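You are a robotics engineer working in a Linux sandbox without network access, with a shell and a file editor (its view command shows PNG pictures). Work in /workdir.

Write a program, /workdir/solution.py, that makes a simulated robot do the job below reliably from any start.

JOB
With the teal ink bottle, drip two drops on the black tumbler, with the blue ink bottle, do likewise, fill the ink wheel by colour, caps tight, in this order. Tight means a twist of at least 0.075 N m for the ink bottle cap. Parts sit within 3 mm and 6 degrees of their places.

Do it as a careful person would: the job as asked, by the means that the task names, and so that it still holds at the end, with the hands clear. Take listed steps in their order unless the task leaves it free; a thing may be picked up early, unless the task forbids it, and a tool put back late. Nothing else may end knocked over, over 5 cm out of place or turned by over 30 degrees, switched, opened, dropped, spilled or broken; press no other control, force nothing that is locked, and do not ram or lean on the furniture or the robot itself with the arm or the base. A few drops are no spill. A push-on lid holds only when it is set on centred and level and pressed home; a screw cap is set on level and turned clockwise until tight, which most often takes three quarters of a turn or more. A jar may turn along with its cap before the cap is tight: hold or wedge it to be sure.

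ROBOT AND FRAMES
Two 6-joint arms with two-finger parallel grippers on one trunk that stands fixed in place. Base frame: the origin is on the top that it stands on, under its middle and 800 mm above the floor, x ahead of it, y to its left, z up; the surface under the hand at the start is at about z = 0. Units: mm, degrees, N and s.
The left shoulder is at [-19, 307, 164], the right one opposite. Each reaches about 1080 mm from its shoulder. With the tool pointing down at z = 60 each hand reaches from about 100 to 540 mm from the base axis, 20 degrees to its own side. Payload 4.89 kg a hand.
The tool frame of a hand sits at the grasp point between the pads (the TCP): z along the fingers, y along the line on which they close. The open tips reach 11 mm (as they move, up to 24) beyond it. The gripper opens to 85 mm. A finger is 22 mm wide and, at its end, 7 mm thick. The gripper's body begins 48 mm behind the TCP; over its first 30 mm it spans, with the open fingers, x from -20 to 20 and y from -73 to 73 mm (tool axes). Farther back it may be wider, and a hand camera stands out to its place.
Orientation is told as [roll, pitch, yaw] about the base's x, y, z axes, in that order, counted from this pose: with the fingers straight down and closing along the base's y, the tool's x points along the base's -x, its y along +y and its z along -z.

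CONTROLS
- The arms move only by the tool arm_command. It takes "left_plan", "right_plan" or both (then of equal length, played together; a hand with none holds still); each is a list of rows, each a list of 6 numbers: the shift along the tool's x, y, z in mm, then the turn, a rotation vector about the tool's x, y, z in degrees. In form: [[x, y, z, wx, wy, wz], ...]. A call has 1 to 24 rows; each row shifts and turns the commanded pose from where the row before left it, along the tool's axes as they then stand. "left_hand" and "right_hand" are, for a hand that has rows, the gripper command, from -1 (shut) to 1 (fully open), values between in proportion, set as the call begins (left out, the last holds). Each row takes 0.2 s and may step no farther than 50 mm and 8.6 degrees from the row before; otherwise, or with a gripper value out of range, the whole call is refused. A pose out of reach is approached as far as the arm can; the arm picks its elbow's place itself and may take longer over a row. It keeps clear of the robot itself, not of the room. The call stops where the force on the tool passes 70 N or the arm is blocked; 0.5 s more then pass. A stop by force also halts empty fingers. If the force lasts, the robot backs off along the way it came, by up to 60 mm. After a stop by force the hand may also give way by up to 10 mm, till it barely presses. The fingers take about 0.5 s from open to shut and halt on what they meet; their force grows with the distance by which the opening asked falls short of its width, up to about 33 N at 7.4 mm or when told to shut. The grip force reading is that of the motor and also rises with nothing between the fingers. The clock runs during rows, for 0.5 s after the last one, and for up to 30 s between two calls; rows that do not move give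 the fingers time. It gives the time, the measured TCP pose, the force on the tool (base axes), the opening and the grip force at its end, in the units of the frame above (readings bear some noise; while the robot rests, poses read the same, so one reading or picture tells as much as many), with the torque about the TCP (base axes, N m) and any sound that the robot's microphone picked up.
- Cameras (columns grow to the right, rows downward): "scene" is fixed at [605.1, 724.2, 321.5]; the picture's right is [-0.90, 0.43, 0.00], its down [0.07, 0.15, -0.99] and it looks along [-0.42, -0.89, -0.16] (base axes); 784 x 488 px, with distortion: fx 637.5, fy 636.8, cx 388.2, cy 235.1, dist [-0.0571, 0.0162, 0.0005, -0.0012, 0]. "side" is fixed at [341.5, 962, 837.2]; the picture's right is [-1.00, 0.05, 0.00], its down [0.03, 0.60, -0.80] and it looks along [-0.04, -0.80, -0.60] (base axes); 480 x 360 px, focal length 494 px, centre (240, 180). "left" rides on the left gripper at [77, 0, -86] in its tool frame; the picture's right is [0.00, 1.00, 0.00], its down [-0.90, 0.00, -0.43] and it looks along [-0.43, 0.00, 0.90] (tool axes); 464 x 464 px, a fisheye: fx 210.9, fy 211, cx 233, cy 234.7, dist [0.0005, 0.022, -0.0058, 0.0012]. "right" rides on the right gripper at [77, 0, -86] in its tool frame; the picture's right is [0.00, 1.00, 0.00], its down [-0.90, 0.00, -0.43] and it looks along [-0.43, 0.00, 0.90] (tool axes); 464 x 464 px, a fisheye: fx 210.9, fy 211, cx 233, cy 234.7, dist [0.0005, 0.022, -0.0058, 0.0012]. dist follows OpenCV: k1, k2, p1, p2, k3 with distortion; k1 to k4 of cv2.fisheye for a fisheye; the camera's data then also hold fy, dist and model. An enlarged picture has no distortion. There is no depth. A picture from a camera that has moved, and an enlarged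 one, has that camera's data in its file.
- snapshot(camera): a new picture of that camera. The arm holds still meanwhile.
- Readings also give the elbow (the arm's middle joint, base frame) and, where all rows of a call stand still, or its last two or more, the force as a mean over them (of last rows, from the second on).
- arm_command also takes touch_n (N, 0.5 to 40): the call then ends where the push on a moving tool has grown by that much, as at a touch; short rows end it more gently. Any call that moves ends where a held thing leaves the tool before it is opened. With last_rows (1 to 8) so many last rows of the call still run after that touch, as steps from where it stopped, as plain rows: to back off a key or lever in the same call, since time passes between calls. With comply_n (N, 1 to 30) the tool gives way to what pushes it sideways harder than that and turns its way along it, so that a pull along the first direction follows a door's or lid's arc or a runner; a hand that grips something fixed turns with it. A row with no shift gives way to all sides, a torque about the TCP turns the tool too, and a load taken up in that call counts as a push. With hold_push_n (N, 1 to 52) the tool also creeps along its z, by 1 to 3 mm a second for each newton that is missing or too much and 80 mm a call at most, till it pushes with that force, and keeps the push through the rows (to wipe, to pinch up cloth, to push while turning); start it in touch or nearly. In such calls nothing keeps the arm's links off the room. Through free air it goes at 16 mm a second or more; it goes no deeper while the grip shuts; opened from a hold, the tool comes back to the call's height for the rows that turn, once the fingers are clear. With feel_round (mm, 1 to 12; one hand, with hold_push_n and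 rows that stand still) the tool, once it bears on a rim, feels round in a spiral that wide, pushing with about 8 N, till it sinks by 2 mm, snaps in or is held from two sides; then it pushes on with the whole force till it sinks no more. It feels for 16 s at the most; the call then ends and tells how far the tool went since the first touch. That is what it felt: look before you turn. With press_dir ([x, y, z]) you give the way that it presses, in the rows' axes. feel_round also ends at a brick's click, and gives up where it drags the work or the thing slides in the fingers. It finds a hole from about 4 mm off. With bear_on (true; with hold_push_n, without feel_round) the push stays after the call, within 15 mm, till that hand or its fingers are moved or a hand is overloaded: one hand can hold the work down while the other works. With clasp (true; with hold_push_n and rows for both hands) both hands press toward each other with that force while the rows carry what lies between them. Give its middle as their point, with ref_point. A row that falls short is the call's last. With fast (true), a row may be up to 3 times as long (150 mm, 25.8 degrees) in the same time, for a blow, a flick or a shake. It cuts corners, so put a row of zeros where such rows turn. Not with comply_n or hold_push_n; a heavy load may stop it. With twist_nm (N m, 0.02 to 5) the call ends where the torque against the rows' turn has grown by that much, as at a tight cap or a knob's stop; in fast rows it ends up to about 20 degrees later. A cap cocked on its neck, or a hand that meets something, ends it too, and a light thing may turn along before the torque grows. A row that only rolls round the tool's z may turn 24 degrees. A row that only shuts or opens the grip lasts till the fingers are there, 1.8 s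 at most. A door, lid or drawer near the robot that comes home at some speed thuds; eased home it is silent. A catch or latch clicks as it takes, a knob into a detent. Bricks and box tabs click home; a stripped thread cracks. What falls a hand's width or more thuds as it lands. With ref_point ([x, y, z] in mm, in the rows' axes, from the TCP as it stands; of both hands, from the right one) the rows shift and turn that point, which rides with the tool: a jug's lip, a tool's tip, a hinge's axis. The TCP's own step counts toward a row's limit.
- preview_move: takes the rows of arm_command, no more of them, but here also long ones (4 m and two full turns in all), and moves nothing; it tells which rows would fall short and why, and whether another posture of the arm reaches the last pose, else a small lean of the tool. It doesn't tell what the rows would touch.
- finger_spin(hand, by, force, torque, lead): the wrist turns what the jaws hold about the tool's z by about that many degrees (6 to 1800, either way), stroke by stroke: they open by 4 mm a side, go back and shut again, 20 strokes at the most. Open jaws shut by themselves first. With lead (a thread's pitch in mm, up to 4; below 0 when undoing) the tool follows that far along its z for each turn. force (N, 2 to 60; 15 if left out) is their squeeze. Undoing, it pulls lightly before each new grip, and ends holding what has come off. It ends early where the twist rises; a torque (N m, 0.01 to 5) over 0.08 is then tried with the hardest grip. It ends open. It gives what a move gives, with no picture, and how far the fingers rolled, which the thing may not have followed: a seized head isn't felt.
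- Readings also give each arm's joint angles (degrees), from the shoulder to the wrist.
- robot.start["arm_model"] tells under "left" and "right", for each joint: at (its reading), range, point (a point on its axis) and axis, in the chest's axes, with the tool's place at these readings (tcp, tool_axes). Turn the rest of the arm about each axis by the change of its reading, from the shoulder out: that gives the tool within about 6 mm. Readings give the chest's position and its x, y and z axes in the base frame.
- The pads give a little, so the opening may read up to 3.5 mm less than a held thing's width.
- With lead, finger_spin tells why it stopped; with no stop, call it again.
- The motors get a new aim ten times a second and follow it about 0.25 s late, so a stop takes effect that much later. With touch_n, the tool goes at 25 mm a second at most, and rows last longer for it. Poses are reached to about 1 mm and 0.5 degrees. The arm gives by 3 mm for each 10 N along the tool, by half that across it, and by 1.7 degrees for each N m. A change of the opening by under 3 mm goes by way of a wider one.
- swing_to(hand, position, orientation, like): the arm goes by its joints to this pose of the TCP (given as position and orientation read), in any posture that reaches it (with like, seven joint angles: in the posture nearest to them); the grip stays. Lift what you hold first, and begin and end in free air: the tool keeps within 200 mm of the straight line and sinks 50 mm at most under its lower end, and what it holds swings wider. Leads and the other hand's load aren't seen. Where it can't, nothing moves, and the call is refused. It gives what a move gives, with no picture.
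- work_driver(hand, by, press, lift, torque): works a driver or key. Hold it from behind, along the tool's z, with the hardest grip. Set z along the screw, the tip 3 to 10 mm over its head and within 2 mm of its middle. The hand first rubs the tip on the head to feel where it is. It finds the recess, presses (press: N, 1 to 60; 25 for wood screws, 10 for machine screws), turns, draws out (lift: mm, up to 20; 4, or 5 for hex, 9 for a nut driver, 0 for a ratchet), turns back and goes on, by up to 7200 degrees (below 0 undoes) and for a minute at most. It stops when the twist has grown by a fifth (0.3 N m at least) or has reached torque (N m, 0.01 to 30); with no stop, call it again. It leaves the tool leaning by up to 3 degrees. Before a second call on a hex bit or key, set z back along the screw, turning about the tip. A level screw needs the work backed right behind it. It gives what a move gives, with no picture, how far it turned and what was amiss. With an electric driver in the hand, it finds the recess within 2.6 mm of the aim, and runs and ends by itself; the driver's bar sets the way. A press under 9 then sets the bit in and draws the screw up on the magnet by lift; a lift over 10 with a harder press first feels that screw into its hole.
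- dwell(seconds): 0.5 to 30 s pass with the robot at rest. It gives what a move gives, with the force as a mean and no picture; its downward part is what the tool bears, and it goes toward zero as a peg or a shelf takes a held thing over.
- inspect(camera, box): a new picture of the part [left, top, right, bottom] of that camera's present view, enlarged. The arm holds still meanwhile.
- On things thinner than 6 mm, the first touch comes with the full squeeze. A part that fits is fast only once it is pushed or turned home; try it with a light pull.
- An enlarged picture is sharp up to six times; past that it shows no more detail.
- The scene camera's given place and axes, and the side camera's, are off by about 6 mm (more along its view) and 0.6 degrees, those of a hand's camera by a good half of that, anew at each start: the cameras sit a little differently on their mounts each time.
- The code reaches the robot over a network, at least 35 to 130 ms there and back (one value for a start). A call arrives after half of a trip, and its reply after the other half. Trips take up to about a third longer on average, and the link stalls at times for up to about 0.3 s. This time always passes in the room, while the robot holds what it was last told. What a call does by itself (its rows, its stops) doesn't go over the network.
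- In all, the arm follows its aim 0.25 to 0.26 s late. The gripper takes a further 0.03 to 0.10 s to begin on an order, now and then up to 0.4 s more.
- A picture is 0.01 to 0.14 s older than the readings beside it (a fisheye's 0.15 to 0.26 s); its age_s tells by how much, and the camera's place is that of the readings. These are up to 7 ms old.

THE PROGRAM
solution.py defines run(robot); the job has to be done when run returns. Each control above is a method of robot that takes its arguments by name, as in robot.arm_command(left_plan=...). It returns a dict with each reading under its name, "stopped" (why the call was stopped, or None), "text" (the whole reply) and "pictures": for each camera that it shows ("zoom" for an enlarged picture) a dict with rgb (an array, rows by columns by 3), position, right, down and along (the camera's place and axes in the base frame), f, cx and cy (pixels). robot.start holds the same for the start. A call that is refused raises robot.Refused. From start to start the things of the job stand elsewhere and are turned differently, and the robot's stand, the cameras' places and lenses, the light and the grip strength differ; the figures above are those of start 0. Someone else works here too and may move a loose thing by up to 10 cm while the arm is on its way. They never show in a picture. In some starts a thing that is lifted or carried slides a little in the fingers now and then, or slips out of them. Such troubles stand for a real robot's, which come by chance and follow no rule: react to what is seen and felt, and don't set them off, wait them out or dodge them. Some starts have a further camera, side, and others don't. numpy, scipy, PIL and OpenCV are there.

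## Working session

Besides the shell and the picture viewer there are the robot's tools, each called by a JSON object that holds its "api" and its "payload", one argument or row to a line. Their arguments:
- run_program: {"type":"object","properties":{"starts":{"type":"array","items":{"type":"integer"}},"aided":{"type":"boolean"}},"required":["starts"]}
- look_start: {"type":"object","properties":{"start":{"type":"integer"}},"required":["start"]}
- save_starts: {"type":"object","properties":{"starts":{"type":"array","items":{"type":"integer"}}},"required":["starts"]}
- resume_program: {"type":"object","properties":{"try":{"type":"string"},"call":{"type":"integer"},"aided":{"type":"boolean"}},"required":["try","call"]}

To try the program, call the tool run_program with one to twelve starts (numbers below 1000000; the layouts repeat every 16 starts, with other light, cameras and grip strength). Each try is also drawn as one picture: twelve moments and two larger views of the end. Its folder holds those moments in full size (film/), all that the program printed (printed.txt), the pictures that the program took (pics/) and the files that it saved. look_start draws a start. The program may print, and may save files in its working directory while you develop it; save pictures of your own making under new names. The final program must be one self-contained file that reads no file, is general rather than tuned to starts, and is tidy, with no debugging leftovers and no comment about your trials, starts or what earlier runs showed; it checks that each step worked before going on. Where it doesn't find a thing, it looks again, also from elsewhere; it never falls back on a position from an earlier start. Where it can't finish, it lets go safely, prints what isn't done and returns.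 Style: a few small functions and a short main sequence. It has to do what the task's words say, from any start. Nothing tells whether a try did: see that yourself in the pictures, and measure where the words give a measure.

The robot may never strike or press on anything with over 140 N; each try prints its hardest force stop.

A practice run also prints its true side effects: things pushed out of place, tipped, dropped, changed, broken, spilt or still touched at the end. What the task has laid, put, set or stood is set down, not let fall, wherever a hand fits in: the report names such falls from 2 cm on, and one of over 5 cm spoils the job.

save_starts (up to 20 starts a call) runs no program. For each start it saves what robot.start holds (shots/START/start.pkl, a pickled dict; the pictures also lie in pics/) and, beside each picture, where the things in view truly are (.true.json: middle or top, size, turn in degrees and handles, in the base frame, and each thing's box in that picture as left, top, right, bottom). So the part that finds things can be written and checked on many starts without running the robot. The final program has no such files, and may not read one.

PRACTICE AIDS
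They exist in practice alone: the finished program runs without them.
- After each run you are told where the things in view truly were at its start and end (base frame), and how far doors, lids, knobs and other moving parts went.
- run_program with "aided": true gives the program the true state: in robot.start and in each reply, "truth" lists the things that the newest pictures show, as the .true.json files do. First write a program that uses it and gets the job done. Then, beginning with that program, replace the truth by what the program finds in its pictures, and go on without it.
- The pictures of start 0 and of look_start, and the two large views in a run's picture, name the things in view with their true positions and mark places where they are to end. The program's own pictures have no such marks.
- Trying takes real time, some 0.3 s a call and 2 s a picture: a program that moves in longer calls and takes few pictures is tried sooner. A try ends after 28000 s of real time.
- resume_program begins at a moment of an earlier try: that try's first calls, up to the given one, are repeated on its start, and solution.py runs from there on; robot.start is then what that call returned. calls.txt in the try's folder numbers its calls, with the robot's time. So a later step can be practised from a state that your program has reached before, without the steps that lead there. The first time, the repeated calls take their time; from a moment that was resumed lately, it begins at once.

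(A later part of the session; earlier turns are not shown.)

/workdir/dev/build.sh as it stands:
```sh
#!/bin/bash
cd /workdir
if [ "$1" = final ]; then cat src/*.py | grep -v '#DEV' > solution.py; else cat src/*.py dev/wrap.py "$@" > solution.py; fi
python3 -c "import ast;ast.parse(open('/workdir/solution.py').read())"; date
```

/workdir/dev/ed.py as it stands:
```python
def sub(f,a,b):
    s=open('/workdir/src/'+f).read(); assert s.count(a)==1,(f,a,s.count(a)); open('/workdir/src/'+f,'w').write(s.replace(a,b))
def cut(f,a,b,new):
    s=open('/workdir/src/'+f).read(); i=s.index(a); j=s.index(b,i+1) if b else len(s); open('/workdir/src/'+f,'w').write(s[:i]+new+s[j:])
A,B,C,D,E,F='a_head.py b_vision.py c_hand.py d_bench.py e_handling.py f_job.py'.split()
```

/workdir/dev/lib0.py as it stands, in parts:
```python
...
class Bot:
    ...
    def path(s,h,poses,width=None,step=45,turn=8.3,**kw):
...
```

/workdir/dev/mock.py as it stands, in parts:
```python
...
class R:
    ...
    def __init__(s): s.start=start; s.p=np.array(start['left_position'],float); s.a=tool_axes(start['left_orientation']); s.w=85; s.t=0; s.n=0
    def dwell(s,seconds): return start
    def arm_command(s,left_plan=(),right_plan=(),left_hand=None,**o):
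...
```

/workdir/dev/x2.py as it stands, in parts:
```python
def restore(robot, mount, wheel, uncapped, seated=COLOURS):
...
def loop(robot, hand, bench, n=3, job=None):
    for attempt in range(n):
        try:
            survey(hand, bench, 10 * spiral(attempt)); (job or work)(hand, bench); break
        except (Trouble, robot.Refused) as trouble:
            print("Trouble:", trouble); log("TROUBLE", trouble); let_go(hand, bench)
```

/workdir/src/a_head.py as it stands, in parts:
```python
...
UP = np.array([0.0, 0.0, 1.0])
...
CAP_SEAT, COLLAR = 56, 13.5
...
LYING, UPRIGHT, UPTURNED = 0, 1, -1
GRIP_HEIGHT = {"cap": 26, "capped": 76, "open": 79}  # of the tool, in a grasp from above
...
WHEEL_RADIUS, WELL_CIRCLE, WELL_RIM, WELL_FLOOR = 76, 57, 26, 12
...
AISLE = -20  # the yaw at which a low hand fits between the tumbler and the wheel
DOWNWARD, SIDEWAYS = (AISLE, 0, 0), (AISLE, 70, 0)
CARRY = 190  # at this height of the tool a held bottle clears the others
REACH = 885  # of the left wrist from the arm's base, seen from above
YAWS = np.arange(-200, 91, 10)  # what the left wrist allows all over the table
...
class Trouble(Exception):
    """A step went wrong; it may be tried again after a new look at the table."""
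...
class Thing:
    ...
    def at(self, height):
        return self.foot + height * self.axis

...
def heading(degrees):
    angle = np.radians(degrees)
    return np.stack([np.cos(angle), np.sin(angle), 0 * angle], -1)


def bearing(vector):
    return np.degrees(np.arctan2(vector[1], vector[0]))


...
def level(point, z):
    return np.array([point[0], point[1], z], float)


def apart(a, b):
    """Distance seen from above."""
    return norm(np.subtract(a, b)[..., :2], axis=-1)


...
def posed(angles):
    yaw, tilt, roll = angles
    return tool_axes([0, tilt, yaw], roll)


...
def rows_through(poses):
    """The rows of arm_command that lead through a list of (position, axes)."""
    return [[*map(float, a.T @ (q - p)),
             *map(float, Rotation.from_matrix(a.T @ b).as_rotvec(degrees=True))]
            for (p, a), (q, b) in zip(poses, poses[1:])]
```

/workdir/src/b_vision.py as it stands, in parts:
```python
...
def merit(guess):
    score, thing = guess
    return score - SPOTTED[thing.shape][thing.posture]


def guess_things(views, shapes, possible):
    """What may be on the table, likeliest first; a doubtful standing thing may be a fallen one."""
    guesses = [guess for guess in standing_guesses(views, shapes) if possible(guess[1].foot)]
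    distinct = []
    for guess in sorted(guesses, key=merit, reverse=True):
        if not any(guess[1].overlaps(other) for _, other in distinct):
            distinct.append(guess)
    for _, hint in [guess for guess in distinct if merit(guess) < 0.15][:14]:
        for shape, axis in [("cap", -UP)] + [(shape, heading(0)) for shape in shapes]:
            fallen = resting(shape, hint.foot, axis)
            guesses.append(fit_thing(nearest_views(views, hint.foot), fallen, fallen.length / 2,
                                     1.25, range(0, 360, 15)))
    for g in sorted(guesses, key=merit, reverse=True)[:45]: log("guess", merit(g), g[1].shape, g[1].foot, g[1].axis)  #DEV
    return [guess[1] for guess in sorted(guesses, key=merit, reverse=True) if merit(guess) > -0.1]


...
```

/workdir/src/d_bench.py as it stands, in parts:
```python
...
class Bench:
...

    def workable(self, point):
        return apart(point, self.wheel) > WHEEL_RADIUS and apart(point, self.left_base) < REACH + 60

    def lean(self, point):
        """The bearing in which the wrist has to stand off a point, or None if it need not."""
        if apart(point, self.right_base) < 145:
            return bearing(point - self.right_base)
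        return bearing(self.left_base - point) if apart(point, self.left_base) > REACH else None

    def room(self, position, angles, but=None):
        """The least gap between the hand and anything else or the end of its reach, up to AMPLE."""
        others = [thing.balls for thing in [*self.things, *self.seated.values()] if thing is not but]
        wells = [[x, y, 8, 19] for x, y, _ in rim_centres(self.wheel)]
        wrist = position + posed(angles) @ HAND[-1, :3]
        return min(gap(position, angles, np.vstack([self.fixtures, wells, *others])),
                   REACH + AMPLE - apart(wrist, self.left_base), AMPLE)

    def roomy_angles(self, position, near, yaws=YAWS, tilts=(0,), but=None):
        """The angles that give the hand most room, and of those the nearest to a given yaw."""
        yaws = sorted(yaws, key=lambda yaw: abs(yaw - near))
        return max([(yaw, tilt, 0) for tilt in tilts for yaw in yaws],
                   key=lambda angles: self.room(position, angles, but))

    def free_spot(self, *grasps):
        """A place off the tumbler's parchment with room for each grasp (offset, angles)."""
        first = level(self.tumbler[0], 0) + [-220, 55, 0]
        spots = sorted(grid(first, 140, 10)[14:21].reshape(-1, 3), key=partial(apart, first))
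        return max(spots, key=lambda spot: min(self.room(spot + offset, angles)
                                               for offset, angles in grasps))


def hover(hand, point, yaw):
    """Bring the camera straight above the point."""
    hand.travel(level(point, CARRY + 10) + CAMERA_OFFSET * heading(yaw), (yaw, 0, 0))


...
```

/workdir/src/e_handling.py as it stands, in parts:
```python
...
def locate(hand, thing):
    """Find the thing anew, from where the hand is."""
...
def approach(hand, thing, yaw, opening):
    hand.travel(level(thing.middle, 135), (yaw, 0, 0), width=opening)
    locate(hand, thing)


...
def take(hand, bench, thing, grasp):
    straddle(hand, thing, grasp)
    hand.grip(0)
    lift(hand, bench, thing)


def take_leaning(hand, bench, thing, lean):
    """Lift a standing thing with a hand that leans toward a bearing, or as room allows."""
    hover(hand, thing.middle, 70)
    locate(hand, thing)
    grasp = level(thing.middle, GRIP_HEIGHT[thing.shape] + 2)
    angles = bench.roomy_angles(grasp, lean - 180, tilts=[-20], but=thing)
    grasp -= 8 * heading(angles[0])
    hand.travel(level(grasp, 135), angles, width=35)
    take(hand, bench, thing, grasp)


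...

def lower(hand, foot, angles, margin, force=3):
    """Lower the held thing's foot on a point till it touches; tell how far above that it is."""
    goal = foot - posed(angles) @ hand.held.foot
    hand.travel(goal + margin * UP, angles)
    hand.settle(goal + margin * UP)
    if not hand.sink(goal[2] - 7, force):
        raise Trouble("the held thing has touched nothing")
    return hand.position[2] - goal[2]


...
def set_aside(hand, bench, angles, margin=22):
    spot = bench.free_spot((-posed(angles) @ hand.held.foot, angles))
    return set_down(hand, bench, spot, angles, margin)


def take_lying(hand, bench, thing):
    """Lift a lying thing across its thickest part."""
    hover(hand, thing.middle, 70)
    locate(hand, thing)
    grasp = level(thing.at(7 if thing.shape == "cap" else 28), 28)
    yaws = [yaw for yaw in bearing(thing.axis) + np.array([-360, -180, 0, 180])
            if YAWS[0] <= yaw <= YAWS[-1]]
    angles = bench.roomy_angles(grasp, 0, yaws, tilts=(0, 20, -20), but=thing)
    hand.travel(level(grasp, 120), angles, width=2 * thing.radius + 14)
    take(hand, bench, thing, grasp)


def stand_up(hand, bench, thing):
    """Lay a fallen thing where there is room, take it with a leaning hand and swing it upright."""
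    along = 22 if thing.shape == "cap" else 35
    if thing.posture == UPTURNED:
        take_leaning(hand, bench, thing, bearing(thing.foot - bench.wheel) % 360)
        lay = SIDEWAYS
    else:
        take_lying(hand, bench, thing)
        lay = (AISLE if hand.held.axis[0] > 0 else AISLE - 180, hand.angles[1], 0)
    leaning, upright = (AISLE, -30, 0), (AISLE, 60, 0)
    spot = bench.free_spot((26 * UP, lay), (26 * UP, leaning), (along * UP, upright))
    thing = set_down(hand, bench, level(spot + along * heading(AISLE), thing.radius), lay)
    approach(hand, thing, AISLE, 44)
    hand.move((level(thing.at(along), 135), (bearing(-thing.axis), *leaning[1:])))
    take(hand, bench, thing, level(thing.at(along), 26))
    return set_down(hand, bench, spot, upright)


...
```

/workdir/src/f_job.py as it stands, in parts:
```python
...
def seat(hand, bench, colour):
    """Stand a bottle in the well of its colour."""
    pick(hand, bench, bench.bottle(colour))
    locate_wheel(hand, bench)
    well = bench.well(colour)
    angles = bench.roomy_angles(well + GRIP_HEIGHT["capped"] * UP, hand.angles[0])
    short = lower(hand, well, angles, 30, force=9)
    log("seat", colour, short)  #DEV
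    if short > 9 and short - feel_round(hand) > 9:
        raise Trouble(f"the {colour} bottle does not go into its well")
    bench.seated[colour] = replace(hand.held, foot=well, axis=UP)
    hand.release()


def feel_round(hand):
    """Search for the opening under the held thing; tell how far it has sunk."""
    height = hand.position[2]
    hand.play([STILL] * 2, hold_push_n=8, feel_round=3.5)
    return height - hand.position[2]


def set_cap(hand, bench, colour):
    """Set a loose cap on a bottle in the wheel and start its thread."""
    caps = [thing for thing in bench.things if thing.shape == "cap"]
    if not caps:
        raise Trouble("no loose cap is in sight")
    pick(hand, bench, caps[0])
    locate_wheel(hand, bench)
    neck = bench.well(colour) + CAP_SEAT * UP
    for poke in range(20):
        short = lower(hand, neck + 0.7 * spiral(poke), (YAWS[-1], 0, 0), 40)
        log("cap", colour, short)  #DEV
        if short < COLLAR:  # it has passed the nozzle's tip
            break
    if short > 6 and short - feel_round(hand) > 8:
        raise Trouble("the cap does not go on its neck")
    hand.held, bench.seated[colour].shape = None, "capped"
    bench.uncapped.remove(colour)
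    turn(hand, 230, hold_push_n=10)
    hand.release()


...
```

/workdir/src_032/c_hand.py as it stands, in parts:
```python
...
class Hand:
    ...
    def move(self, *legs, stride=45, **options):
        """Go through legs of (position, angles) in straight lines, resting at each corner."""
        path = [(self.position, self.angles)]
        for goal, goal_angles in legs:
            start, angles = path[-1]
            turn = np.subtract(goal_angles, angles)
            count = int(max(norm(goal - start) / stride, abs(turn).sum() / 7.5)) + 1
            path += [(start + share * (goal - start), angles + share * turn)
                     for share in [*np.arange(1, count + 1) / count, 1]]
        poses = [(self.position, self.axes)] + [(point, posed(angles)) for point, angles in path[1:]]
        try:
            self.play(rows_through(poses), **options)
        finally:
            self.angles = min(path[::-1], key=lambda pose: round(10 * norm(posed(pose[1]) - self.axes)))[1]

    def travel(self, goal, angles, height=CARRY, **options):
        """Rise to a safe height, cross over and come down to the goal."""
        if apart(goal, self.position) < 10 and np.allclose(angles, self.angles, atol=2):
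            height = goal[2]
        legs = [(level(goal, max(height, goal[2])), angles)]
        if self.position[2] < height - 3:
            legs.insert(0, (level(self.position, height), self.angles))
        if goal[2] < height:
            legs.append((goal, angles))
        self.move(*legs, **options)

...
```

```bash
cd /workdir && python3 - <<'E'
exec(open('dev/ed.py').read())
sub(C,'for point, angles in path[1:]]','for point, angles in path]')
sub(C,'''    def travel(self''','''    def reaches(self, goal, angles):
        above, halfway = level(goal, CARRY), (self.angles + angles) / 2
        rows = rows_through([(self.position, self.axes), (above, posed(halfway)),
                             (above, posed(angles)), (goal, posed(angles))])
        return "fall short" not in self.robot.preview_move(left_plan=rows)["text"]

    def travel(self''')
cut(D,'    def workable(','    def room(','''    def workable(self, point):
        return (apart(point, self.wheel) > WHEEL_RADIUS and point[0] < self.wheel[0] + 110
                and apart(point, self.left_base) < REACH + 60)

    def awkward(self, point):
        return apart(point, self.right_base) < 145 or apart(point, self.left_base) > REACH

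''')
cut(D,'    def roomy_angles(','    def free_spot(','''    def roomy_yaw(self, position, near, but=None):
        """The yaw that gives an upright hand most room, and of those the nearest to a given one."""
        return max(sorted(YAWS, key=lambda yaw: abs(yaw - near)),
                   key=lambda yaw: self.room(position, (yaw, 0, 0), but))

''')
sub(F,'''angles = bench.roomy_angles(well + GRIP_HEIGHT["capped"] * UP, hand.angles[0])
    short = lower(hand, well, angles, 30, force=9)''','''yaw = bench.roomy_yaw(well + GRIP_HEIGHT["capped"] * UP, hand.angles[0])
    short = lower(hand, well, (yaw, 0, 0), 30, force=9)''')
cut(E,'def take_leaning(','def lower(','''def grasps_on(thing):
    """The poses (position, angles) in which a hand that may lean can take the thing."""
    if thing.stands:
        top = level(thing.middle, GRIP_HEIGHT[thing.shape] + 2)
        return [(top - 8 * heading(yaw), (yaw, -20, 0)) for yaw in YAWS]
    return [(level(thing.at(along), 28) + 0.3 * tilt * heading(yaw), (yaw, tilt, 0))
            for along in ([7] if thing.shape == "cap" else [28, 36, 12]) for tilt in (0, 20, -20)
            for yaw in bearing(thing.axis) + np.arange(-2, 2) * 180 if YAWS[0] <= yaw <= YAWS[-1]]


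def take_awkward(hand, bench, thing):
    """Lift a thing by the roomiest grasp that is in reach."""
    hover(hand, thing.middle, 70)
    locate(hand, thing)
    for grasp, angles in sorted(grasps_on(thing), key=lambda pose: -bench.room(*pose, thing)):
        if hand.reaches(grasp, angles):
            hand.travel(level(grasp, 135), angles, width=35 if thing.stands else 2 * thing.radius + 12)
            return take(hand, bench, thing, grasp)
    raise Trouble("a thing is out of reach")


def pick(hand, bench, thing):
    """Lift a thing by its top; one that fell or is hard to reach is first stood in the open."""
    if thing.posture != UPRIGHT:
        thing = stand_up(hand, bench, thing)
    elif bench.awkward(thing.foot):
        take_awkward(hand, bench, thing)
        thing = set_aside(hand, bench, (AISLE, *hand.angles[1:]))
    height = GRIP_HEIGHT[thing.shape]
    approach(hand, thing, bench.roomy_yaw(thing.at(height), hand.angles[0], thing), 35)
    take(hand, bench, thing, thing.at(height))


''')
cut(E,'def take_lying(','def stand_up(','')
cut(E,'    if thing.posture == UPTURNED:','    leaning, upright','''    take_awkward(hand, bench, thing)
    yaw = AISLE if hand.held.axis[0] > 0 else AISLE - 180
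    lay = SIDEWAYS if thing.posture == UPTURNED else (yaw, *hand.angles[1:])
''')
sub(B,'''    return [guess[1] for guess in sorted(guesses, key=merit, reverse=True) if merit(guess) > -0.1]''','''    return [guess[1] for guess in sorted(guesses, key=merit, reverse=True)
            if merit(guess) > -0.1 and possible(guess[1].middle)]''')
sub(F,'''        if short < COLLAR:  # it has passed the nozzle's tip
            break
    if short > 6 and short - feel_round(hand) > 8:
''','''        past_tip = short < COLLAR
        if short < 6 or (past_tip and short - feel_round(hand) < 8):
            break
    else:
''')
E
sed -i 's/    def dwell(s,seconds): return start/&\n    def preview_move(s,left_plan): return dict(text="ok")/' dev/mock.py; python3 dev/mock.py | head -2
cat > dev/x3.py <<'E'
def run(robot):
    robot, hand, bench = restore(robot, MOUNT, [415., -200, 20], ['teal','blue'], [])
    def job(hand, bench):
        for c in ('blue','pink'): seat(hand, bench, c)
    loop(robot, hand, bench, 2, job)
E
echo "MOUNT=[$(grep '^mount' runs/039_start63/log.txt | sed -E 's/mount \[ *//' | awk '{print $1","$2","$3","$4","$5","$6}')]" >> dev/x3.py; dev/build.sh dev/x2.py dev/x3.py
```

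```text
Done.
603.1999999999998 288
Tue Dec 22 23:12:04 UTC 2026
```

{"api": "resume_program", "payload": {
  "try": "039_start63",
  "call": 121,
  "aided": true
}}

```text
start 63: the program ran to its end; ended at 411 s after 136 calls; force stops 0; side effects: none; picture: runs/040_start63/film.png
truly, at the start (base frame, mm): teal ink bottle middle [220.0, -217.0, 43.0], turned 179.0 degrees; black tumbler middle [350.0, 135.0, 96.0], turned 0.0 degrees; blue ink bottle middle [174.0, -298.0, 43.0], turned -103.0 degrees; red ink bottle middle [300.0, -164.0, 43.0], turned -71.0 degrees; orange ink bottle middle [293.0, -225.0, 43.0], turned -48.0 degrees; yellow ink bottle middle [348.0, -321.0, 43.0], turned -98.0 degrees; green ink bottle middle [297.0, -340.0, 43.0], turned -109.0 degrees; purple ink bottle middle [246.0, -305.0, 43.0], turned 79.0 degrees; pink ink bottle middle [221.0, -362.0, 43.0], turned 148.0 degrees; white ink bottle middle [207.0, -160.0, 43.0], turned -71.0 degrees; ink bottle cap middle [162.0, -175.0, 17.0], turned -90.0 degrees; ink bottle cap middle [150.0, -234.0, 17.0], turned -84.0 degrees; ink bottle cap middle [246.0, -305.0, 73.0], turned 79.0 degrees; ink bottle cap middle [221.0, -362.0, 73.0], turned 148.0 degrees; ink bottle cap middle [297.0, -340.0, 73.0], turned -109.0 degrees; ink bottle cap middle [299.0, -397.0, 73.0], turned -106.0 degrees
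truly, at the end (base frame, mm): teal ink bottle middle [125.0, 14.0, 43.0], turned 89.0 degrees; black tumbler middle [350.0, 134.0, 96.0], turned 0.0 degrees; blue ink bottle middle [444.0, -249.0, 55.0], turned 152.0 degrees; red ink bottle middle [300.0, -164.0, 43.0], turned -71.0 degrees; orange ink bottle middle [293.0, -225.0, 43.0], turned -48.0 degrees; yellow ink bottle middle [348.0, -321.0, 43.0], turned -98.0 degrees; green ink bottle middle [297.0, -340.0, 43.0], turned -109.0 degrees; purple ink bottle middle [246.0, -305.0, 43.0], turned 79.0 degrees; pink ink bottle middle [372.0, -238.0, 55.0], turned 148.0 degrees; white ink bottle middle [207.0, -160.0, 43.0], turned -71.0 degrees; ink bottle cap middle [162.0, -175.0, 17.0], turned -90.0 degrees; ink bottle cap middle [150.0, -234.0, 17.0], turned -84.0 degrees; ink bottle cap middle [372.0, -238.0, 85.0], turned 148.0 degrees; ink bottle cap middle [293.0, -225.0, 73.0], turned -48.0 degrees; ink bottle cap middle [348.0, -321.0, 73.0], turned -98.0 degrees; ink wheel middle [416.0, -200.0, 13.0], turned -90.0 degrees
truly, parts that move: drive socket turns from 0 (shut) to 360 (open) degrees: 331.7 at the start, 331.7 to 3315.2 on the way, 3315.2 at the end; dial turns from 0 (shut) to 355 (open) degrees: 0 at the start, 0 to 0 on the way, 0 at the end
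```

```bash
cd /workdir && cat dev/build.sh && wc -l src/*.py && cat src/a_head.py src/b_*.py
```

```text
#!/bin/bash
cd /workdir
if [ "$1" = final ]; then cat src/*.py | grep -v '#DEV' > solution.py; else cat src/*.py dev/wrap.py "$@" > solution.py; fi
python3 -c "import ast;ast.parse(open('/workdir/solution.py').read())"; date
  181 src/a_head.py
  270 src/b_vision.py
  152 src/c_hand.py
  143 src/d_bench.py
  123 src/e_handling.py
  185 src/f_job.py
 1054 total
"""Drip teal and blue ink on the tumbler, fill the ink wheel by colour and screw the caps tight.

The left arm does the work and its hand camera does the looking; the right arm is folded away.
Units are mm, degrees, N and s, in the base frame.
"""
import time
from contextlib import suppress
from dataclasses import dataclass, replace
from functools import partial

import cv2
import numpy as np
from numpy.linalg import norm
from scipy import ndimage
from scipy.optimize import least_squares, linear_sum_assignment
from scipy.spatial.transform import Rotation

UP = np.array([0.0, 0.0, 1.0])
STILL = [0.0] * 6

HUES = dict(gold=37, red=358, orange=19, yellow=47, green=120, teal=180, blue=226, purple=266,
            pink=333)
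SHADES = [*HUES, "white"]
COLOURS = SHADES[1:]  # gold has no well
INKS, DROPS = ("teal", "blue"), 2
ATTEMPTS = 10
ATTEMPTS = 4  #DEV

# Things are stacks of cones: (height, radius, height, radius, grey level).
CAP_SEAT, COLLAR = 56, 13.5
CAP = [(0, 10.6, COLLAR, 10.6, 95), (COLLAR, 6.4, 33.7, 4.9, 55), (34, 3.9, 34, 3.9, 95)]
BODY = [(0, 14.2, 43, 14.2, 230), (43, 14.2, 54, 9, 230), (2, 13.5, 26, 13.5, 170),
        (26, 13.5, 26, 13.5, 120)]
SHAPES = {
    "cap": CAP,
    "capped": BODY + [(a + CAP_SEAT, ra, b + CAP_SEAT, rb, grey) for a, ra, b, rb, grey in CAP],
    "open": BODY + [(54, 8.5, 65, 7.3, 250), (68, 2.8, 78, 2.6, 60), (78, 2.6, 86, 1.6, 60)],
}
# The shares of its outline that show a thing to be there, from afar and from near, by its posture.
SPOTTED = {"cap": (0.58, 0.48, 0.5), "capped": (0.46, 0.36), "open": (0.4, 0.32)}
FOUND = {"cap": (0.42, 0.32, 0.48), "capped": (0.32, 0.24), "open": (0.32, 0.27)}
LYING, UPRIGHT, UPTURNED = 0, 1, -1
GRIP_HEIGHT = {"cap": 26, "capped": 76, "open": 79}  # of the tool, in a grasp from above
TUMBLER_RADIUS = 37.5
WHEEL_RADIUS, WELL_CIRCLE, WELL_RIM, WELL_FLOOR = 76, 57, 26, 12

# The hand as balls (x, y, z, radius) in its tool frame: fingers, camera, body and wrist.
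HAND = np.array([(0, side * y, z, radius) for side in (-1, 1)
                 for y, z, radius in ((20, 8, 11), (30, -20, 16), (40, -45, 18), (45, -70, 20))]
                + [(0, 0, 0, 18), (77, 0, -86, 28), (0, 0, -110, 42), (0, 0, -175, 45),
                   (0, 0, -242, 60)])
TRUNK = [(-20, 0, 1000, 40), (35, 0, 75, 50)]
CAMERA_OFFSET, FINGERTIPS = 77, 24
AMPLE = 10  # as a gap between the hand and other things
PICTURE_AGE = 0.3  # for so long a picture may still show the arm on its way
AISLE = -20  # the yaw at which a low hand fits between the tumbler and the wheel
DOWNWARD, SIDEWAYS = (AISLE, 0, 0), (AISLE, 70, 0)
CARRY = 190  # at this height of the tool a held bottle clears the others
REACH = 885  # of the left wrist from the arm's base, seen from above
YAWS = np.arange(-200, 91, 10)  # what the left wrist allows all over the table
STATIONS = [((300, 120, 260), 0), ((260, -110, 230), 0), ((260, -330, 230), 30),
            ((370, -320, 230), -180), ((370, -100, 230), -180), ((370, 120, 260), -180)]


class Trouble(Exception):
    """A step went wrong; it may be tried again after a new look at the table."""


@dataclass(eq=False)
class Thing:
    """A bottle or a loose cap: the middle of its underside and the direction of its axis."""
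    shape: str
    foot: np.ndarray
    axis: np.ndarray
    colour: str = None
    shades: np.ndarray = None  # how well each of SHADES suits it

    @property
    def radius(self):
        return SHAPES[self.shape][0][1]

    @property
    def length(self):
        return SHAPES[self.shape][-1][2]

    @property
    def posture(self):
        return round(self.axis[2])

    @property
    def stands(self):
        return self.posture != LYING

    @property
    def middle(self):
        return self.at(self.length / 2)

    @property
    def balls(self):
        return np.array([[*self.at(height), radius] for part in SHAPES[self.shape]
                         for height, radius in (part[:2], part[2:4])])

    def at(self, height):
        return self.foot + height * self.axis

    def overlaps(self, other):
        return apart(self.balls[:, None], other.balls).min() < 20


def resting(shape, point, axis=UP):
    """A thing on the table, with its middle above the point."""
    thing = Thing(shape, point, axis)
    height = thing.length / 2 if thing.stands else thing.radius
    return replace(thing, foot=level(point, height) - axis * thing.length / 2)


def shape_of(colour):
    return "open" if colour in INKS else "capped"


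# ---------------------------------------------------------------- geometry

def heading(degrees):
    angle = np.radians(degrees)
    return np.stack([np.cos(angle), np.sin(angle), 0 * angle], -1)


def bearing(vector):
    return np.degrees(np.arctan2(vector[1], vector[0]))


def wrap(degrees):
    return (degrees + 180) % 360 - 180


def level(point, z):
    return np.array([point[0], point[1], z], float)


def apart(a, b):
    """Distance seen from above."""
    return norm(np.subtract(a, b)[..., :2], axis=-1)


def tool_axes(orientation, roll=0):
    """The tool's axes as columns, for an orientation as read and a further roll about its z."""
    turn = Rotation.from_euler("xyz", orientation, degrees=True)
    return (turn * Rotation.from_euler("YZ", [180, roll], degrees=True)).as_matrix()


def posed(angles):
    yaw, tilt, roll = angles
    return tool_axes([0, tilt, yaw], roll)


def gap(position, angles, balls):
    """The least gap between the hand and balls (x, y, z, radius) that it comes down by."""
    parts = position + HAND[:, :3] @ posed(angles).T
    above = np.clip(parts[:, 2:] - balls[:, 2], 0, None)
    return (np.hypot(apart(parts[:, None], balls[:, :3]), above) - HAND[:, 3:] - balls[:, 3]).min()


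def grid(centre, half, step):
    """A level square of points; rows run along x and columns along y."""
    n = round(half / step)
    x, y = np.mgrid[-n:n + 1, -n:n + 1] * step
    return np.dstack([x, y, 0 * x]) + centre


def spiral(index):
    """Points that cover more and more of the plane round the origin, about 1.8 apart."""
    return np.sqrt(index) * heading(137.5 * index)


def rows_through(poses):
    """The rows of arm_command that lead through a list of (position, axes)."""
    return [[*map(float, a.T @ (q - p)),
             *map(float, Rotation.from_matrix(a.T @ b).as_rotvec(degrees=True))]
            for (p, a), (q, b) in zip(poses, poses[1:])]


# ---------------------------------------------------------------- pictures

class View:
    """A picture of the hand camera, whose pose is corrected by the error of its mount."""

    def __init__(self, picture, mount):
        axes = np.array([picture["right"], picture["down"], picture["along"]], float).T
        self.picture = picture
        self.eye = picture["position"] + axes @ mount[:3]
        self.axes = axes @ Rotation.from_rotvec(mount[3:], degrees=True).as_matrix()

    def pixel(self, points):
        lens = self.picture
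        x, y, z = np.moveaxis((points - self.eye) @ self.axes, -1, 0)
        scale = 1 / np.maximum(z, 1e-3)
        if lens.get("model") == "fisheye":
            off_axis = np.hypot(x, y) + 1e-9
            angle = np.arctan2(off_axis, z)
            scale = angle * np.polyval([*lens["dist"][::-1], 1], angle ** 2) / off_axis
        return np.stack([lens["cx"] + lens["f"] * x * scale,
                         lens["cy"] + lens.get("fy", lens["f"]) * y * scale], -1)

    def colours(self, points):
        """What is seen at a two-dimensional array of points; the table is about (1, 1, 1)."""
        where = (self.pixel(points) - 0.5).astype(np.float32)
        return cv2.remap(self.picture["rgb"], where, None, cv2.INTER_LINEAR,
                         borderMode=cv2.BORDER_REPLICATE)

    def cast(self, points, z):
        """Where the lines of sight through the points meet the height z."""
        rays = points - self.eye
        return self.eye + rays * (z - self.eye[2]) / rays[..., 2:]


def balanced(picture):
    """The picture with its colours divided by that of its bright, grey parts."""
    rgb = np.asarray(picture["rgb"], np.float32)
    grey = rgb.min(2)
    table = np.median(rgb[grey >= 0.7 * np.percentile(grey, 90)], 0)
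    return dict(picture, rgb=rgb / np.maximum(table, 1))


def edges(image, faint, blur=0.7):
    """Gradients of about unit length, and shorter where they are faint."""
    slope = np.dstack(np.gradient(cv2.GaussianBlur(image.astype(np.float32), (0, 0), blur)))
    return slope / np.sqrt((slope ** 2).sum(2, keepdims=True) + faint ** 2)


def agreement(seen, drawn):
    """For each shift of the drawn edges, the share of them that is seen."""
    return cv2.matchTemplate(seen, drawn, cv2.TM_CCORR) / norm(drawn, axis=2).sum()


def peak(scores, step):
    """The best of a square of scores, and its shift from the middle."""
    inner = scores[1:-1, 1:-1]
    i, j = np.add(np.unravel_index(inner.argmax(), inner.shape), 1)
    fine = [np.clip((c - a) / (4 * b - 2 * a - 2 * c + 1e-9), -1, 1)
            for a, b, c in (scores[i - 1:i + 2, j], scores[i, j - 1:j + 2])]
    return float(scores[i, j]), level((np.add([i, j], fine) - len(scores) // 2) * step, 0)


def best(scored):
    return max(scored, key=lambda entry: entry[0])


def shades(rgb):
    """For each pixel, how well each of SHADES suits it."""
    hue, saturation, value = np.dsplit(cv2.cvtColor(rgb, cv2.COLOR_RGB2HSV), 3)
    vivid = np.clip(5 * saturation - 1, 0, 1) * (saturation * value > 0.08)
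    return np.dstack([vivid * np.exp(-(wrap(hue - list(HUES.values())) / 12) ** 2),
                      (saturation < 0.15) & (value > 0.75)])


# ---------------------------------------------------------------- bottles and caps in pictures

def likeness(view, thing, reach, step):
    """How well the thing's outline fits the view, for each shift of it within reach."""
    across = np.cross(thing.axis, [1, 0, 0] if thing.stands else UP)
    rim = heading(np.arange(0, 360, 12))[:, :2] @ [across, np.cross(thing.axis, across)]
    parts = SHAPES[thing.shape][::-1 if thing.posture == UPTURNED else 1]
    outlines = [view.cast(np.r_[thing.at(a) + ra * rim, thing.at(b) + rb * rim],
                          thing.at(thing.length - 15)[2]) for a, ra, b, rb, _ in parts]
    low, high = np.min(outlines, (0, 1)), np.max(outlines, (0, 1))
    middle, n = (low + high) / 2, int((high - low).max() / 2 / step) + 5
    sketch = np.full((2 * n + 1, 2 * n + 1), 255, np.uint8)
    for outline, part in zip(outlines, parts):
        corners = np.int32(((outline - middle)[:, 1::-1] / step + n) * 16 + 0.5)
        cv2.fillConvexPoly(sketch, cv2.convexHull(corners), part[4], cv2.LINE_AA, 4)
    seen = view.colours(grid(middle, (n + round(reach / step)) * step, step)).mean(2)
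    return agreement(edges(seen, 0.055 if step < 1 else 0.03), edges(np.log(np.float32(sketch)), 0.8))


def fit_thing(views, thing, reach, step, turns=()):
    """The score and the pose of the best fit near a guess; a lying thing is also turned."""
    fits = []
    for turn in [0] if thing.stands else turns:
        axis = thing.axis if thing.stands else heading(bearing(thing.axis) + turn)
        guess = resting(thing.shape, thing.middle, axis)
        score, shift = peak(np.mean([likeness(v, guess, reach, step) for v in views], 0), step)
        fits.append((score, replace(guess, foot=guess.foot + shift)))
    return best(fits)


def fit_closely(view, thing):
    """The score and the exact pose of a thing in an enlarged picture."""
    if thing.stands:
        return fit_thing([view], thing, 18, 0.4)
    _, rough = fit_thing([view], thing, 25, 1.25, range(0, 360, 6))
    return fit_thing([view], rough, 5, 0.4, range(-8, 9, 2))


def nearest_views(views, point):
    """The views from nearby, but for those with the point in a lower corner, behind a finger."""
    nearest = sorted(views, key=lambda view: apart(view.eye, point))[:4]
    rays = [(level(point, 40) - view.eye) @ view.axes for view in nearest]
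    clear = [view for view, (x, y, z) in zip(nearest, rays) if abs(x) < 0.3 * z or y < 0.14 * z]
    return clear if len(clear) > 1 else nearest


def standing_guesses(views, shapes):
    """(score, thing) for whatever on the table looks like a standing bottle or cap."""
    xs, ys, half, step = range(90, 600, 60), range(-510, 200, 60), 30, 1.25

    def tile(shape, foot):
        return np.mean([likeness(view, Thing(shape, foot, UP), half, step)[:-1, :-1]
                        for view in nearest_views(views, foot)], 0)

    guesses = []
    for shape in shapes:
        scores = np.block([[tile(shape, level((x, y), 0)) for y in ys] for x in xs])
        for cell in np.argwhere((scores == ndimage.maximum_filter(scores, 25)) & (scores > 0.2)):
            foot = level(cell * step + [xs[0] - half, ys[0] - half], 0)
            guesses.append((scores[tuple(cell)], Thing(shape, foot, UP)))
    return guesses


def merit(guess):
    score, thing = guess
    return score - SPOTTED[thing.shape][thing.posture]


def guess_things(views, shapes, possible):
    """What may be on the table, likeliest first; a doubtful standing thing may be a fallen one."""
    guesses = [guess for guess in standing_guesses(views, shapes) if possible(guess[1].foot)]
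    distinct = []
    for guess in sorted(guesses, key=merit, reverse=True):
        if not any(guess[1].overlaps(other) for _, other in distinct):
            distinct.append(guess)
    for _, hint in [guess for guess in distinct if merit(guess) < 0.15][:14]:
        for shape, axis in [("cap", -UP)] + [(shape, heading(0)) for shape in shapes]:
            fallen = resting(shape, hint.foot, axis)
            guesses.append(fit_thing(nearest_views(views, hint.foot), fallen, fallen.length / 2,
                                     1.25, range(0, 360, 15)))
    for g in sorted(guesses, key=merit, reverse=True)[:45]: log("guess", merit(g), g[1].shape, g[1].foot, g[1].axis)  #DEV
    return [guess[1] for guess in sorted(guesses, key=merit, reverse=True)
            if merit(guess) > -0.1 and possible(guess[1].middle)]


def ink_shades(view, bottle):
    """How well each of SHADES suits a bottle seen from straight above; no colour means white."""
    if bottle.stands:  # the ink and the stained shoulder show round the cap
        radii = np.arange(10.7, 14.3, 0.3)[:, None, None]
        points = bottle.at(50) + radii * heading(np.arange(0, 360, 3))
    else:
        along, across = np.mgrid[1:54:0.5, -13:13.1:0.5][..., None]
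        points = bottle.at(along) + across * np.cross(bottle.axis, UP)
    shares = np.append(shades(view.colours(points)).mean((0, 1))[:-1], 0.01)
    return shares / shares.max()


# ---------------------------------------------------------------- wheel and tumbler in pictures

def rim_centres(pose):
    """The middles of the wells' rims, for a wheel at (x, y, turn)."""
    turns = pose[2] + np.arange(len(COLOURS)) * 360 / len(COLOURS)
    return level(pose, WELL_RIM) + WELL_CIRCLE * heading(turns)


def rim_edges(view, centre, half, step):
    chroma = np.ptp(view.colours(grid(level(centre, WELL_RIM), half, step)), axis=2)
    return edges(np.log(chroma + 0.17), 0.05 + 0.05 * step, 1.2)


def rim_sketch(centres, half, step):
    radius = apart(grid(0, half, step)[:, :, None], centres).min(2)
    outer, inner = (np.clip((edge - radius) / step + 0.5, 0, 1) for edge in (18.6, 16))
    return edges(outer - 0.4 * inner, 5)


def rough_wheel(views, near, reach):
    """The score and the pose (x, y, turn) of the wheel, in the view that shows it best."""
    sketches = {turn: rim_sketch(rim_centres([0, 0, turn]), 81, 1.5) for turn in range(0, 40, 2)}
    fits = []
    for view in views:
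        seen = rim_edges(view, near, 81 + reach, 1.5)
        for turn, sketch in sketches.items():
            score, shift = peak(agreement(seen, sketch), 1.5)
            fits.append((score, level(near + shift, turn)))
    return best(fits)


def seen_rims(view, pose, reach):
    """Where each rim is seen, and a weight that is zero for a hidden one."""
    sketch, centres = rim_sketch(np.zeros((1, 3)), 21, 0.3), rim_centres(pose)
    scores, shifts = zip(*(peak(agreement(rim_edges(view, centre, 21 + reach, 0.3), sketch), 0.3)
                           for centre in centres))
    return centres + shifts, np.clip(np.array(scores) - 0.25, 0, None) * 2


def exact_wheel(view, rough):
    rims, weights = seen_rims(view, rough, 3)
    if np.count_nonzero(weights) < 3:
        raise Trouble("too little of the wheel is in sight")
    return least_squares(lambda pose: ((rim_centres(pose) - rims).T * weights).ravel(), rough,
                         loss="soft_l1", f_scale=0.1).x


def rim_colours(view, pose):
    """The share of each well's rim (rows) that has each of COLOURS (columns)."""
    points = rim_centres(pose)[:, None] + 17.2 * heading(np.arange(0, 360, 5))
    return shades(view.colours(points)).mean(1)[:, 1:]


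def fit_mount(views, pose):
    """The camera's error on its mount and the wheel's pose that make all views agree."""
    sights = []
    for view in views:
        rims, weights = seen_rims(view, level(rough_wheel([view], pose, 30)[1], pose[2]), 6)
        sights.append((view.picture, (rims - view.eye) @ view.axes, weights))

    def misses(x):
        errors = [x[3:6] * 0.2]
        for picture, rays, weights in sights:
            view = View(picture, x[:6])
            rims = view.cast(view.eye + rays @ view.axes.T, WELL_RIM)
            errors.append(((rims - rim_centres(x[6:])).T[:2] * weights).ravel())
        return np.concatenate(errors)

    fit = least_squares(misses, np.r_[np.zeros(6), pose], loss="soft_l1", f_scale=0.2)
    log("mount", fit.x, fit.fun.std(), [w.sum() for *_, w in sights])  #DEV
    if fit.fun.std() > 0.4 or min(np.count_nonzero(weights) for *_, weights in sights) < 6:
        raise Trouble("the views of the wheel do not agree")
    return fit.x[:6], fit.x[6:]


def find_tumbler(views):
    """The two ends of the tumbler's axis: where the views agree on the widest dark bar."""
    bars = []
    for z in range(56, 140, 4):
        layer = grid([350, 50, z], 400, 2)[100:-100]
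        dark = np.sort([view.colours(layer).min(2) for view in views], 0)[-2] < 0.35
        dark = ndimage.binary_opening(ndimage.binary_closing(dark, iterations=3), iterations=8)
        labels, count = ndimage.label(dark)
        for patch in (layer[labels == i + 1] for i in range(count)):
            spread, axes = np.linalg.eigh(np.cov(patch.T))
            width, length = np.sqrt(12 * spread[1:])
            if abs(width / 2 - TUMBLER_RADIUS) < 8 and 170 < length < 260:
                bars.append((len(patch), patch.mean(0) + np.outer([-1, 1], length / 2 * axes[:, 2])))
    if not bars:
        raise Trouble("the tumbler is not in sight")
    return best(bars)[1]


def blueness(view, top):
    """How blue or teal the tumbler's surface is, on a strip across a point on its top."""
    points = grid(0, 27, 0.5)[26:, 32:-32]
    points[..., 2] = np.sqrt(TUMBLER_RADIUS ** 2 - points[..., 0] ** 2) - TUMBLER_RADIUS
    red, _, blue = np.dsplit(cv2.GaussianBlur(view.colours(top + points), (0, 0), 2), 3)
    return (blue - red) / (blue + red + 0.1)
```

```bash
cd /workdir && ls src && cat src/c_*.py
```

```text
a_head.py
b_vision.py
c_hand.py
d_bench.py
e_handling.py
f_job.py


# ---------------------------------------------------------------- the arms

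class Hand:
    """The left hand and its camera. A pose is a position and the angles (yaw, tilt, roll)."""

    def __init__(self, robot):
        self.robot, self.reading = robot, robot.start
        self.angles = np.array([robot.start["left_orientation"][2], 0.0, 0.0])
        self.held, self.held_width = None, 0  # the held thing is told in the tool frame
        self.mount = np.zeros(6)
        self.lens = robot.start["pictures"]["left"]
        self.lens_pose = self.position, self.axes

    @property
    def position(self):
        return np.array(self.reading["left_position"], float)

    @property
    def axes(self):
        return tool_axes(self.reading["left_orientation"])

    @property
    def width(self):
        return self.reading["left_width"]

    @property
    def squeeze(self):
        return self.reading["left_grip_force"]

    @property
    def slipped(self):
        return self.held and (self.width < self.held_width - 3 or self.squeeze < 1)

    def play(self, rows, width=None, **options):
        """Run rows; tell whether a touch or twist that was asked for ended them."""
        if width is not None:
            options["left_hand"] = float(np.clip(width / 42.5 - 1, -1, 1))
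        for first in range(0, len(rows), 24):
            self.reading = self.robot.arm_command(left_plan=rows[first:first + 24], **options)
            stop = self.reading["stopped"]
            if stop and "asked" not in stop and "feel_round" not in options:
                raise Trouble(stop)
            if self.slipped:
                raise Trouble("a thing has slipped in the fingers")
            if stop:
                return True
        return False

    def move(self, *legs, stride=45, **options):
        """Go through legs of (position, angles) in straight lines, resting at each corner."""
        path = [(self.position, self.angles)]
        for goal, goal_angles in legs:
            start, angles = path[-1]
            turn = np.subtract(goal_angles, angles)
            count = int(max(norm(goal - start) / stride, abs(turn).sum() / 7.5)) + 1
            path += [(start + share * (goal - start), angles + share * turn)
                     for share in [*np.arange(1, count + 1) / count, 1]]
        poses = [(self.position, self.axes)] + [(point, posed(angles)) for point, angles in path]
        try:
            self.play(rows_through(poses), **options)
        finally:
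            self.angles = min(path[::-1], key=lambda pose: round(10 * norm(posed(pose[1]) - self.axes)))[1]

    def reaches(self, goal, angles):
        above, halfway = level(goal, CARRY), (self.angles + angles) / 2
        rows = rows_through([(self.position, self.axes), (above, posed(halfway)),
                             (above, posed(angles)), (goal, posed(angles))])
        return "fall short" not in self.robot.preview_move(left_plan=rows)["text"]

    def travel(self, goal, angles, height=CARRY, **options):
        """Rise to a safe height, cross over and come down to the goal."""
        if apart(goal, self.position) < 10 and np.allclose(angles, self.angles, atol=2):
            height = goal[2]
        legs = [(level(goal, max(height, goal[2])), angles)]
        if self.position[2] < height - 3:
            legs.insert(0, (level(self.position, height), self.angles))
        if goal[2] < height:
            legs.append((goal, angles))
        self.move(*legs, **options)

    def shift(self, goal, stride=25, **options):
        """Go straight to the goal without turning."""
        count = int(norm(goal - self.position) / stride) + 2
        poses = [(point, self.axes) for point in np.linspace(self.position, goal, count)]
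        return self.play(rows_through(poses) + [STILL], **options)

    def settle(self, goal):
        for _ in range(2):
            if apart(goal, self.position) > 0.7 or abs(goal[2] - self.position[2]) > 3:
                self.shift(goal)

    def sink(self, z, force=3):
        """Go straight down; tell whether something was touched on the way."""
        return self.shift(level(self.position, z), stride=5, touch_n=force)

    def rise(self, z=CARRY):
        if self.position[2] < z - 3:
            self.shift(level(self.position, z))

    def grip(self, width):
        self.play([STILL], width)

    def hold(self, thing):
        """Note how a thing lies in the fingers, which have centred it between them."""
        foot = (thing.foot - self.position) @ self.axes * [1, 0, 1]
        self.held, self.held_width = replace(thing, foot=foot, axis=thing.axis @ self.axes), self.width

    def release(self, play=7):
        self.held = None
        self.grip(self.width + play)

    def glance(self):
        time.sleep(PICTURE_AGE)
        picture = self.robot.snapshot(camera="left")["pictures"]["left"]
        return View(balanced(picture), self.mount)

    def look(self, point, half):
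        """An enlarged picture of what lies within half mm of the point."""
        position, axes = self.lens_pose
        lens = View(self.lens, self.mount)
        point = position + axes @ self.axes.T @ (point - self.position)
        size = half * self.lens["f"] / norm(point - lens.eye)
        middle = np.clip(lens.pixel(point), size, len(self.lens["rgb"]) - size)
        box = [int(edge) for edge in (*(middle - size), *(middle + size))]
        time.sleep(PICTURE_AGE)
        picture = self.robot.inspect(camera="left", box=box)["pictures"]["zoom"]
        return View(balanced(picture), self.mount)


def right_pose(start, joints):
    """The right tool's position and axes for these joint angles, in the chest's axes."""
    model = start["arm_model"]["right"]
    position, axes = np.array(model["tcp"], float), np.array(model["tool_axes"], float).T
    for j in reversed(range(len(joints))):
        turn = Rotation.from_rotvec(np.multiply(model["axis"][j], joints[j] - model["at"][j]),
                                    degrees=True).as_matrix()
        position, axes = turn @ (position - model["point"][j]) + model["point"][j], turn @ axes
    return position, axes


def park_right_arm(robot):
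    """Fold the right arm away; its shoulder turns off the table before its upper arm moves."""
    joints = [np.array(robot.dwell(seconds=0.5)["right_joint angles"], float)]
    turned = [max(joints[0][0], 0), *joints[0][1:]]
    for goal in (turned, [10, -40, 0, 70, 30, 90, 0], [60, -45, 0, 70, 25, 90, 0]):
        joints += list(np.linspace(joints[-1], goal, int(abs(goal - joints[-1]).max() / 3) + 2)[1:])
    rows = rows_through([right_pose(robot.start, angles) for angles in joints])
    for first in range(0, len(rows), 24):
        if robot.arm_command(right_plan=rows[first:first + 24])["stopped"]:
            raise Trouble("the right arm was stopped")
```

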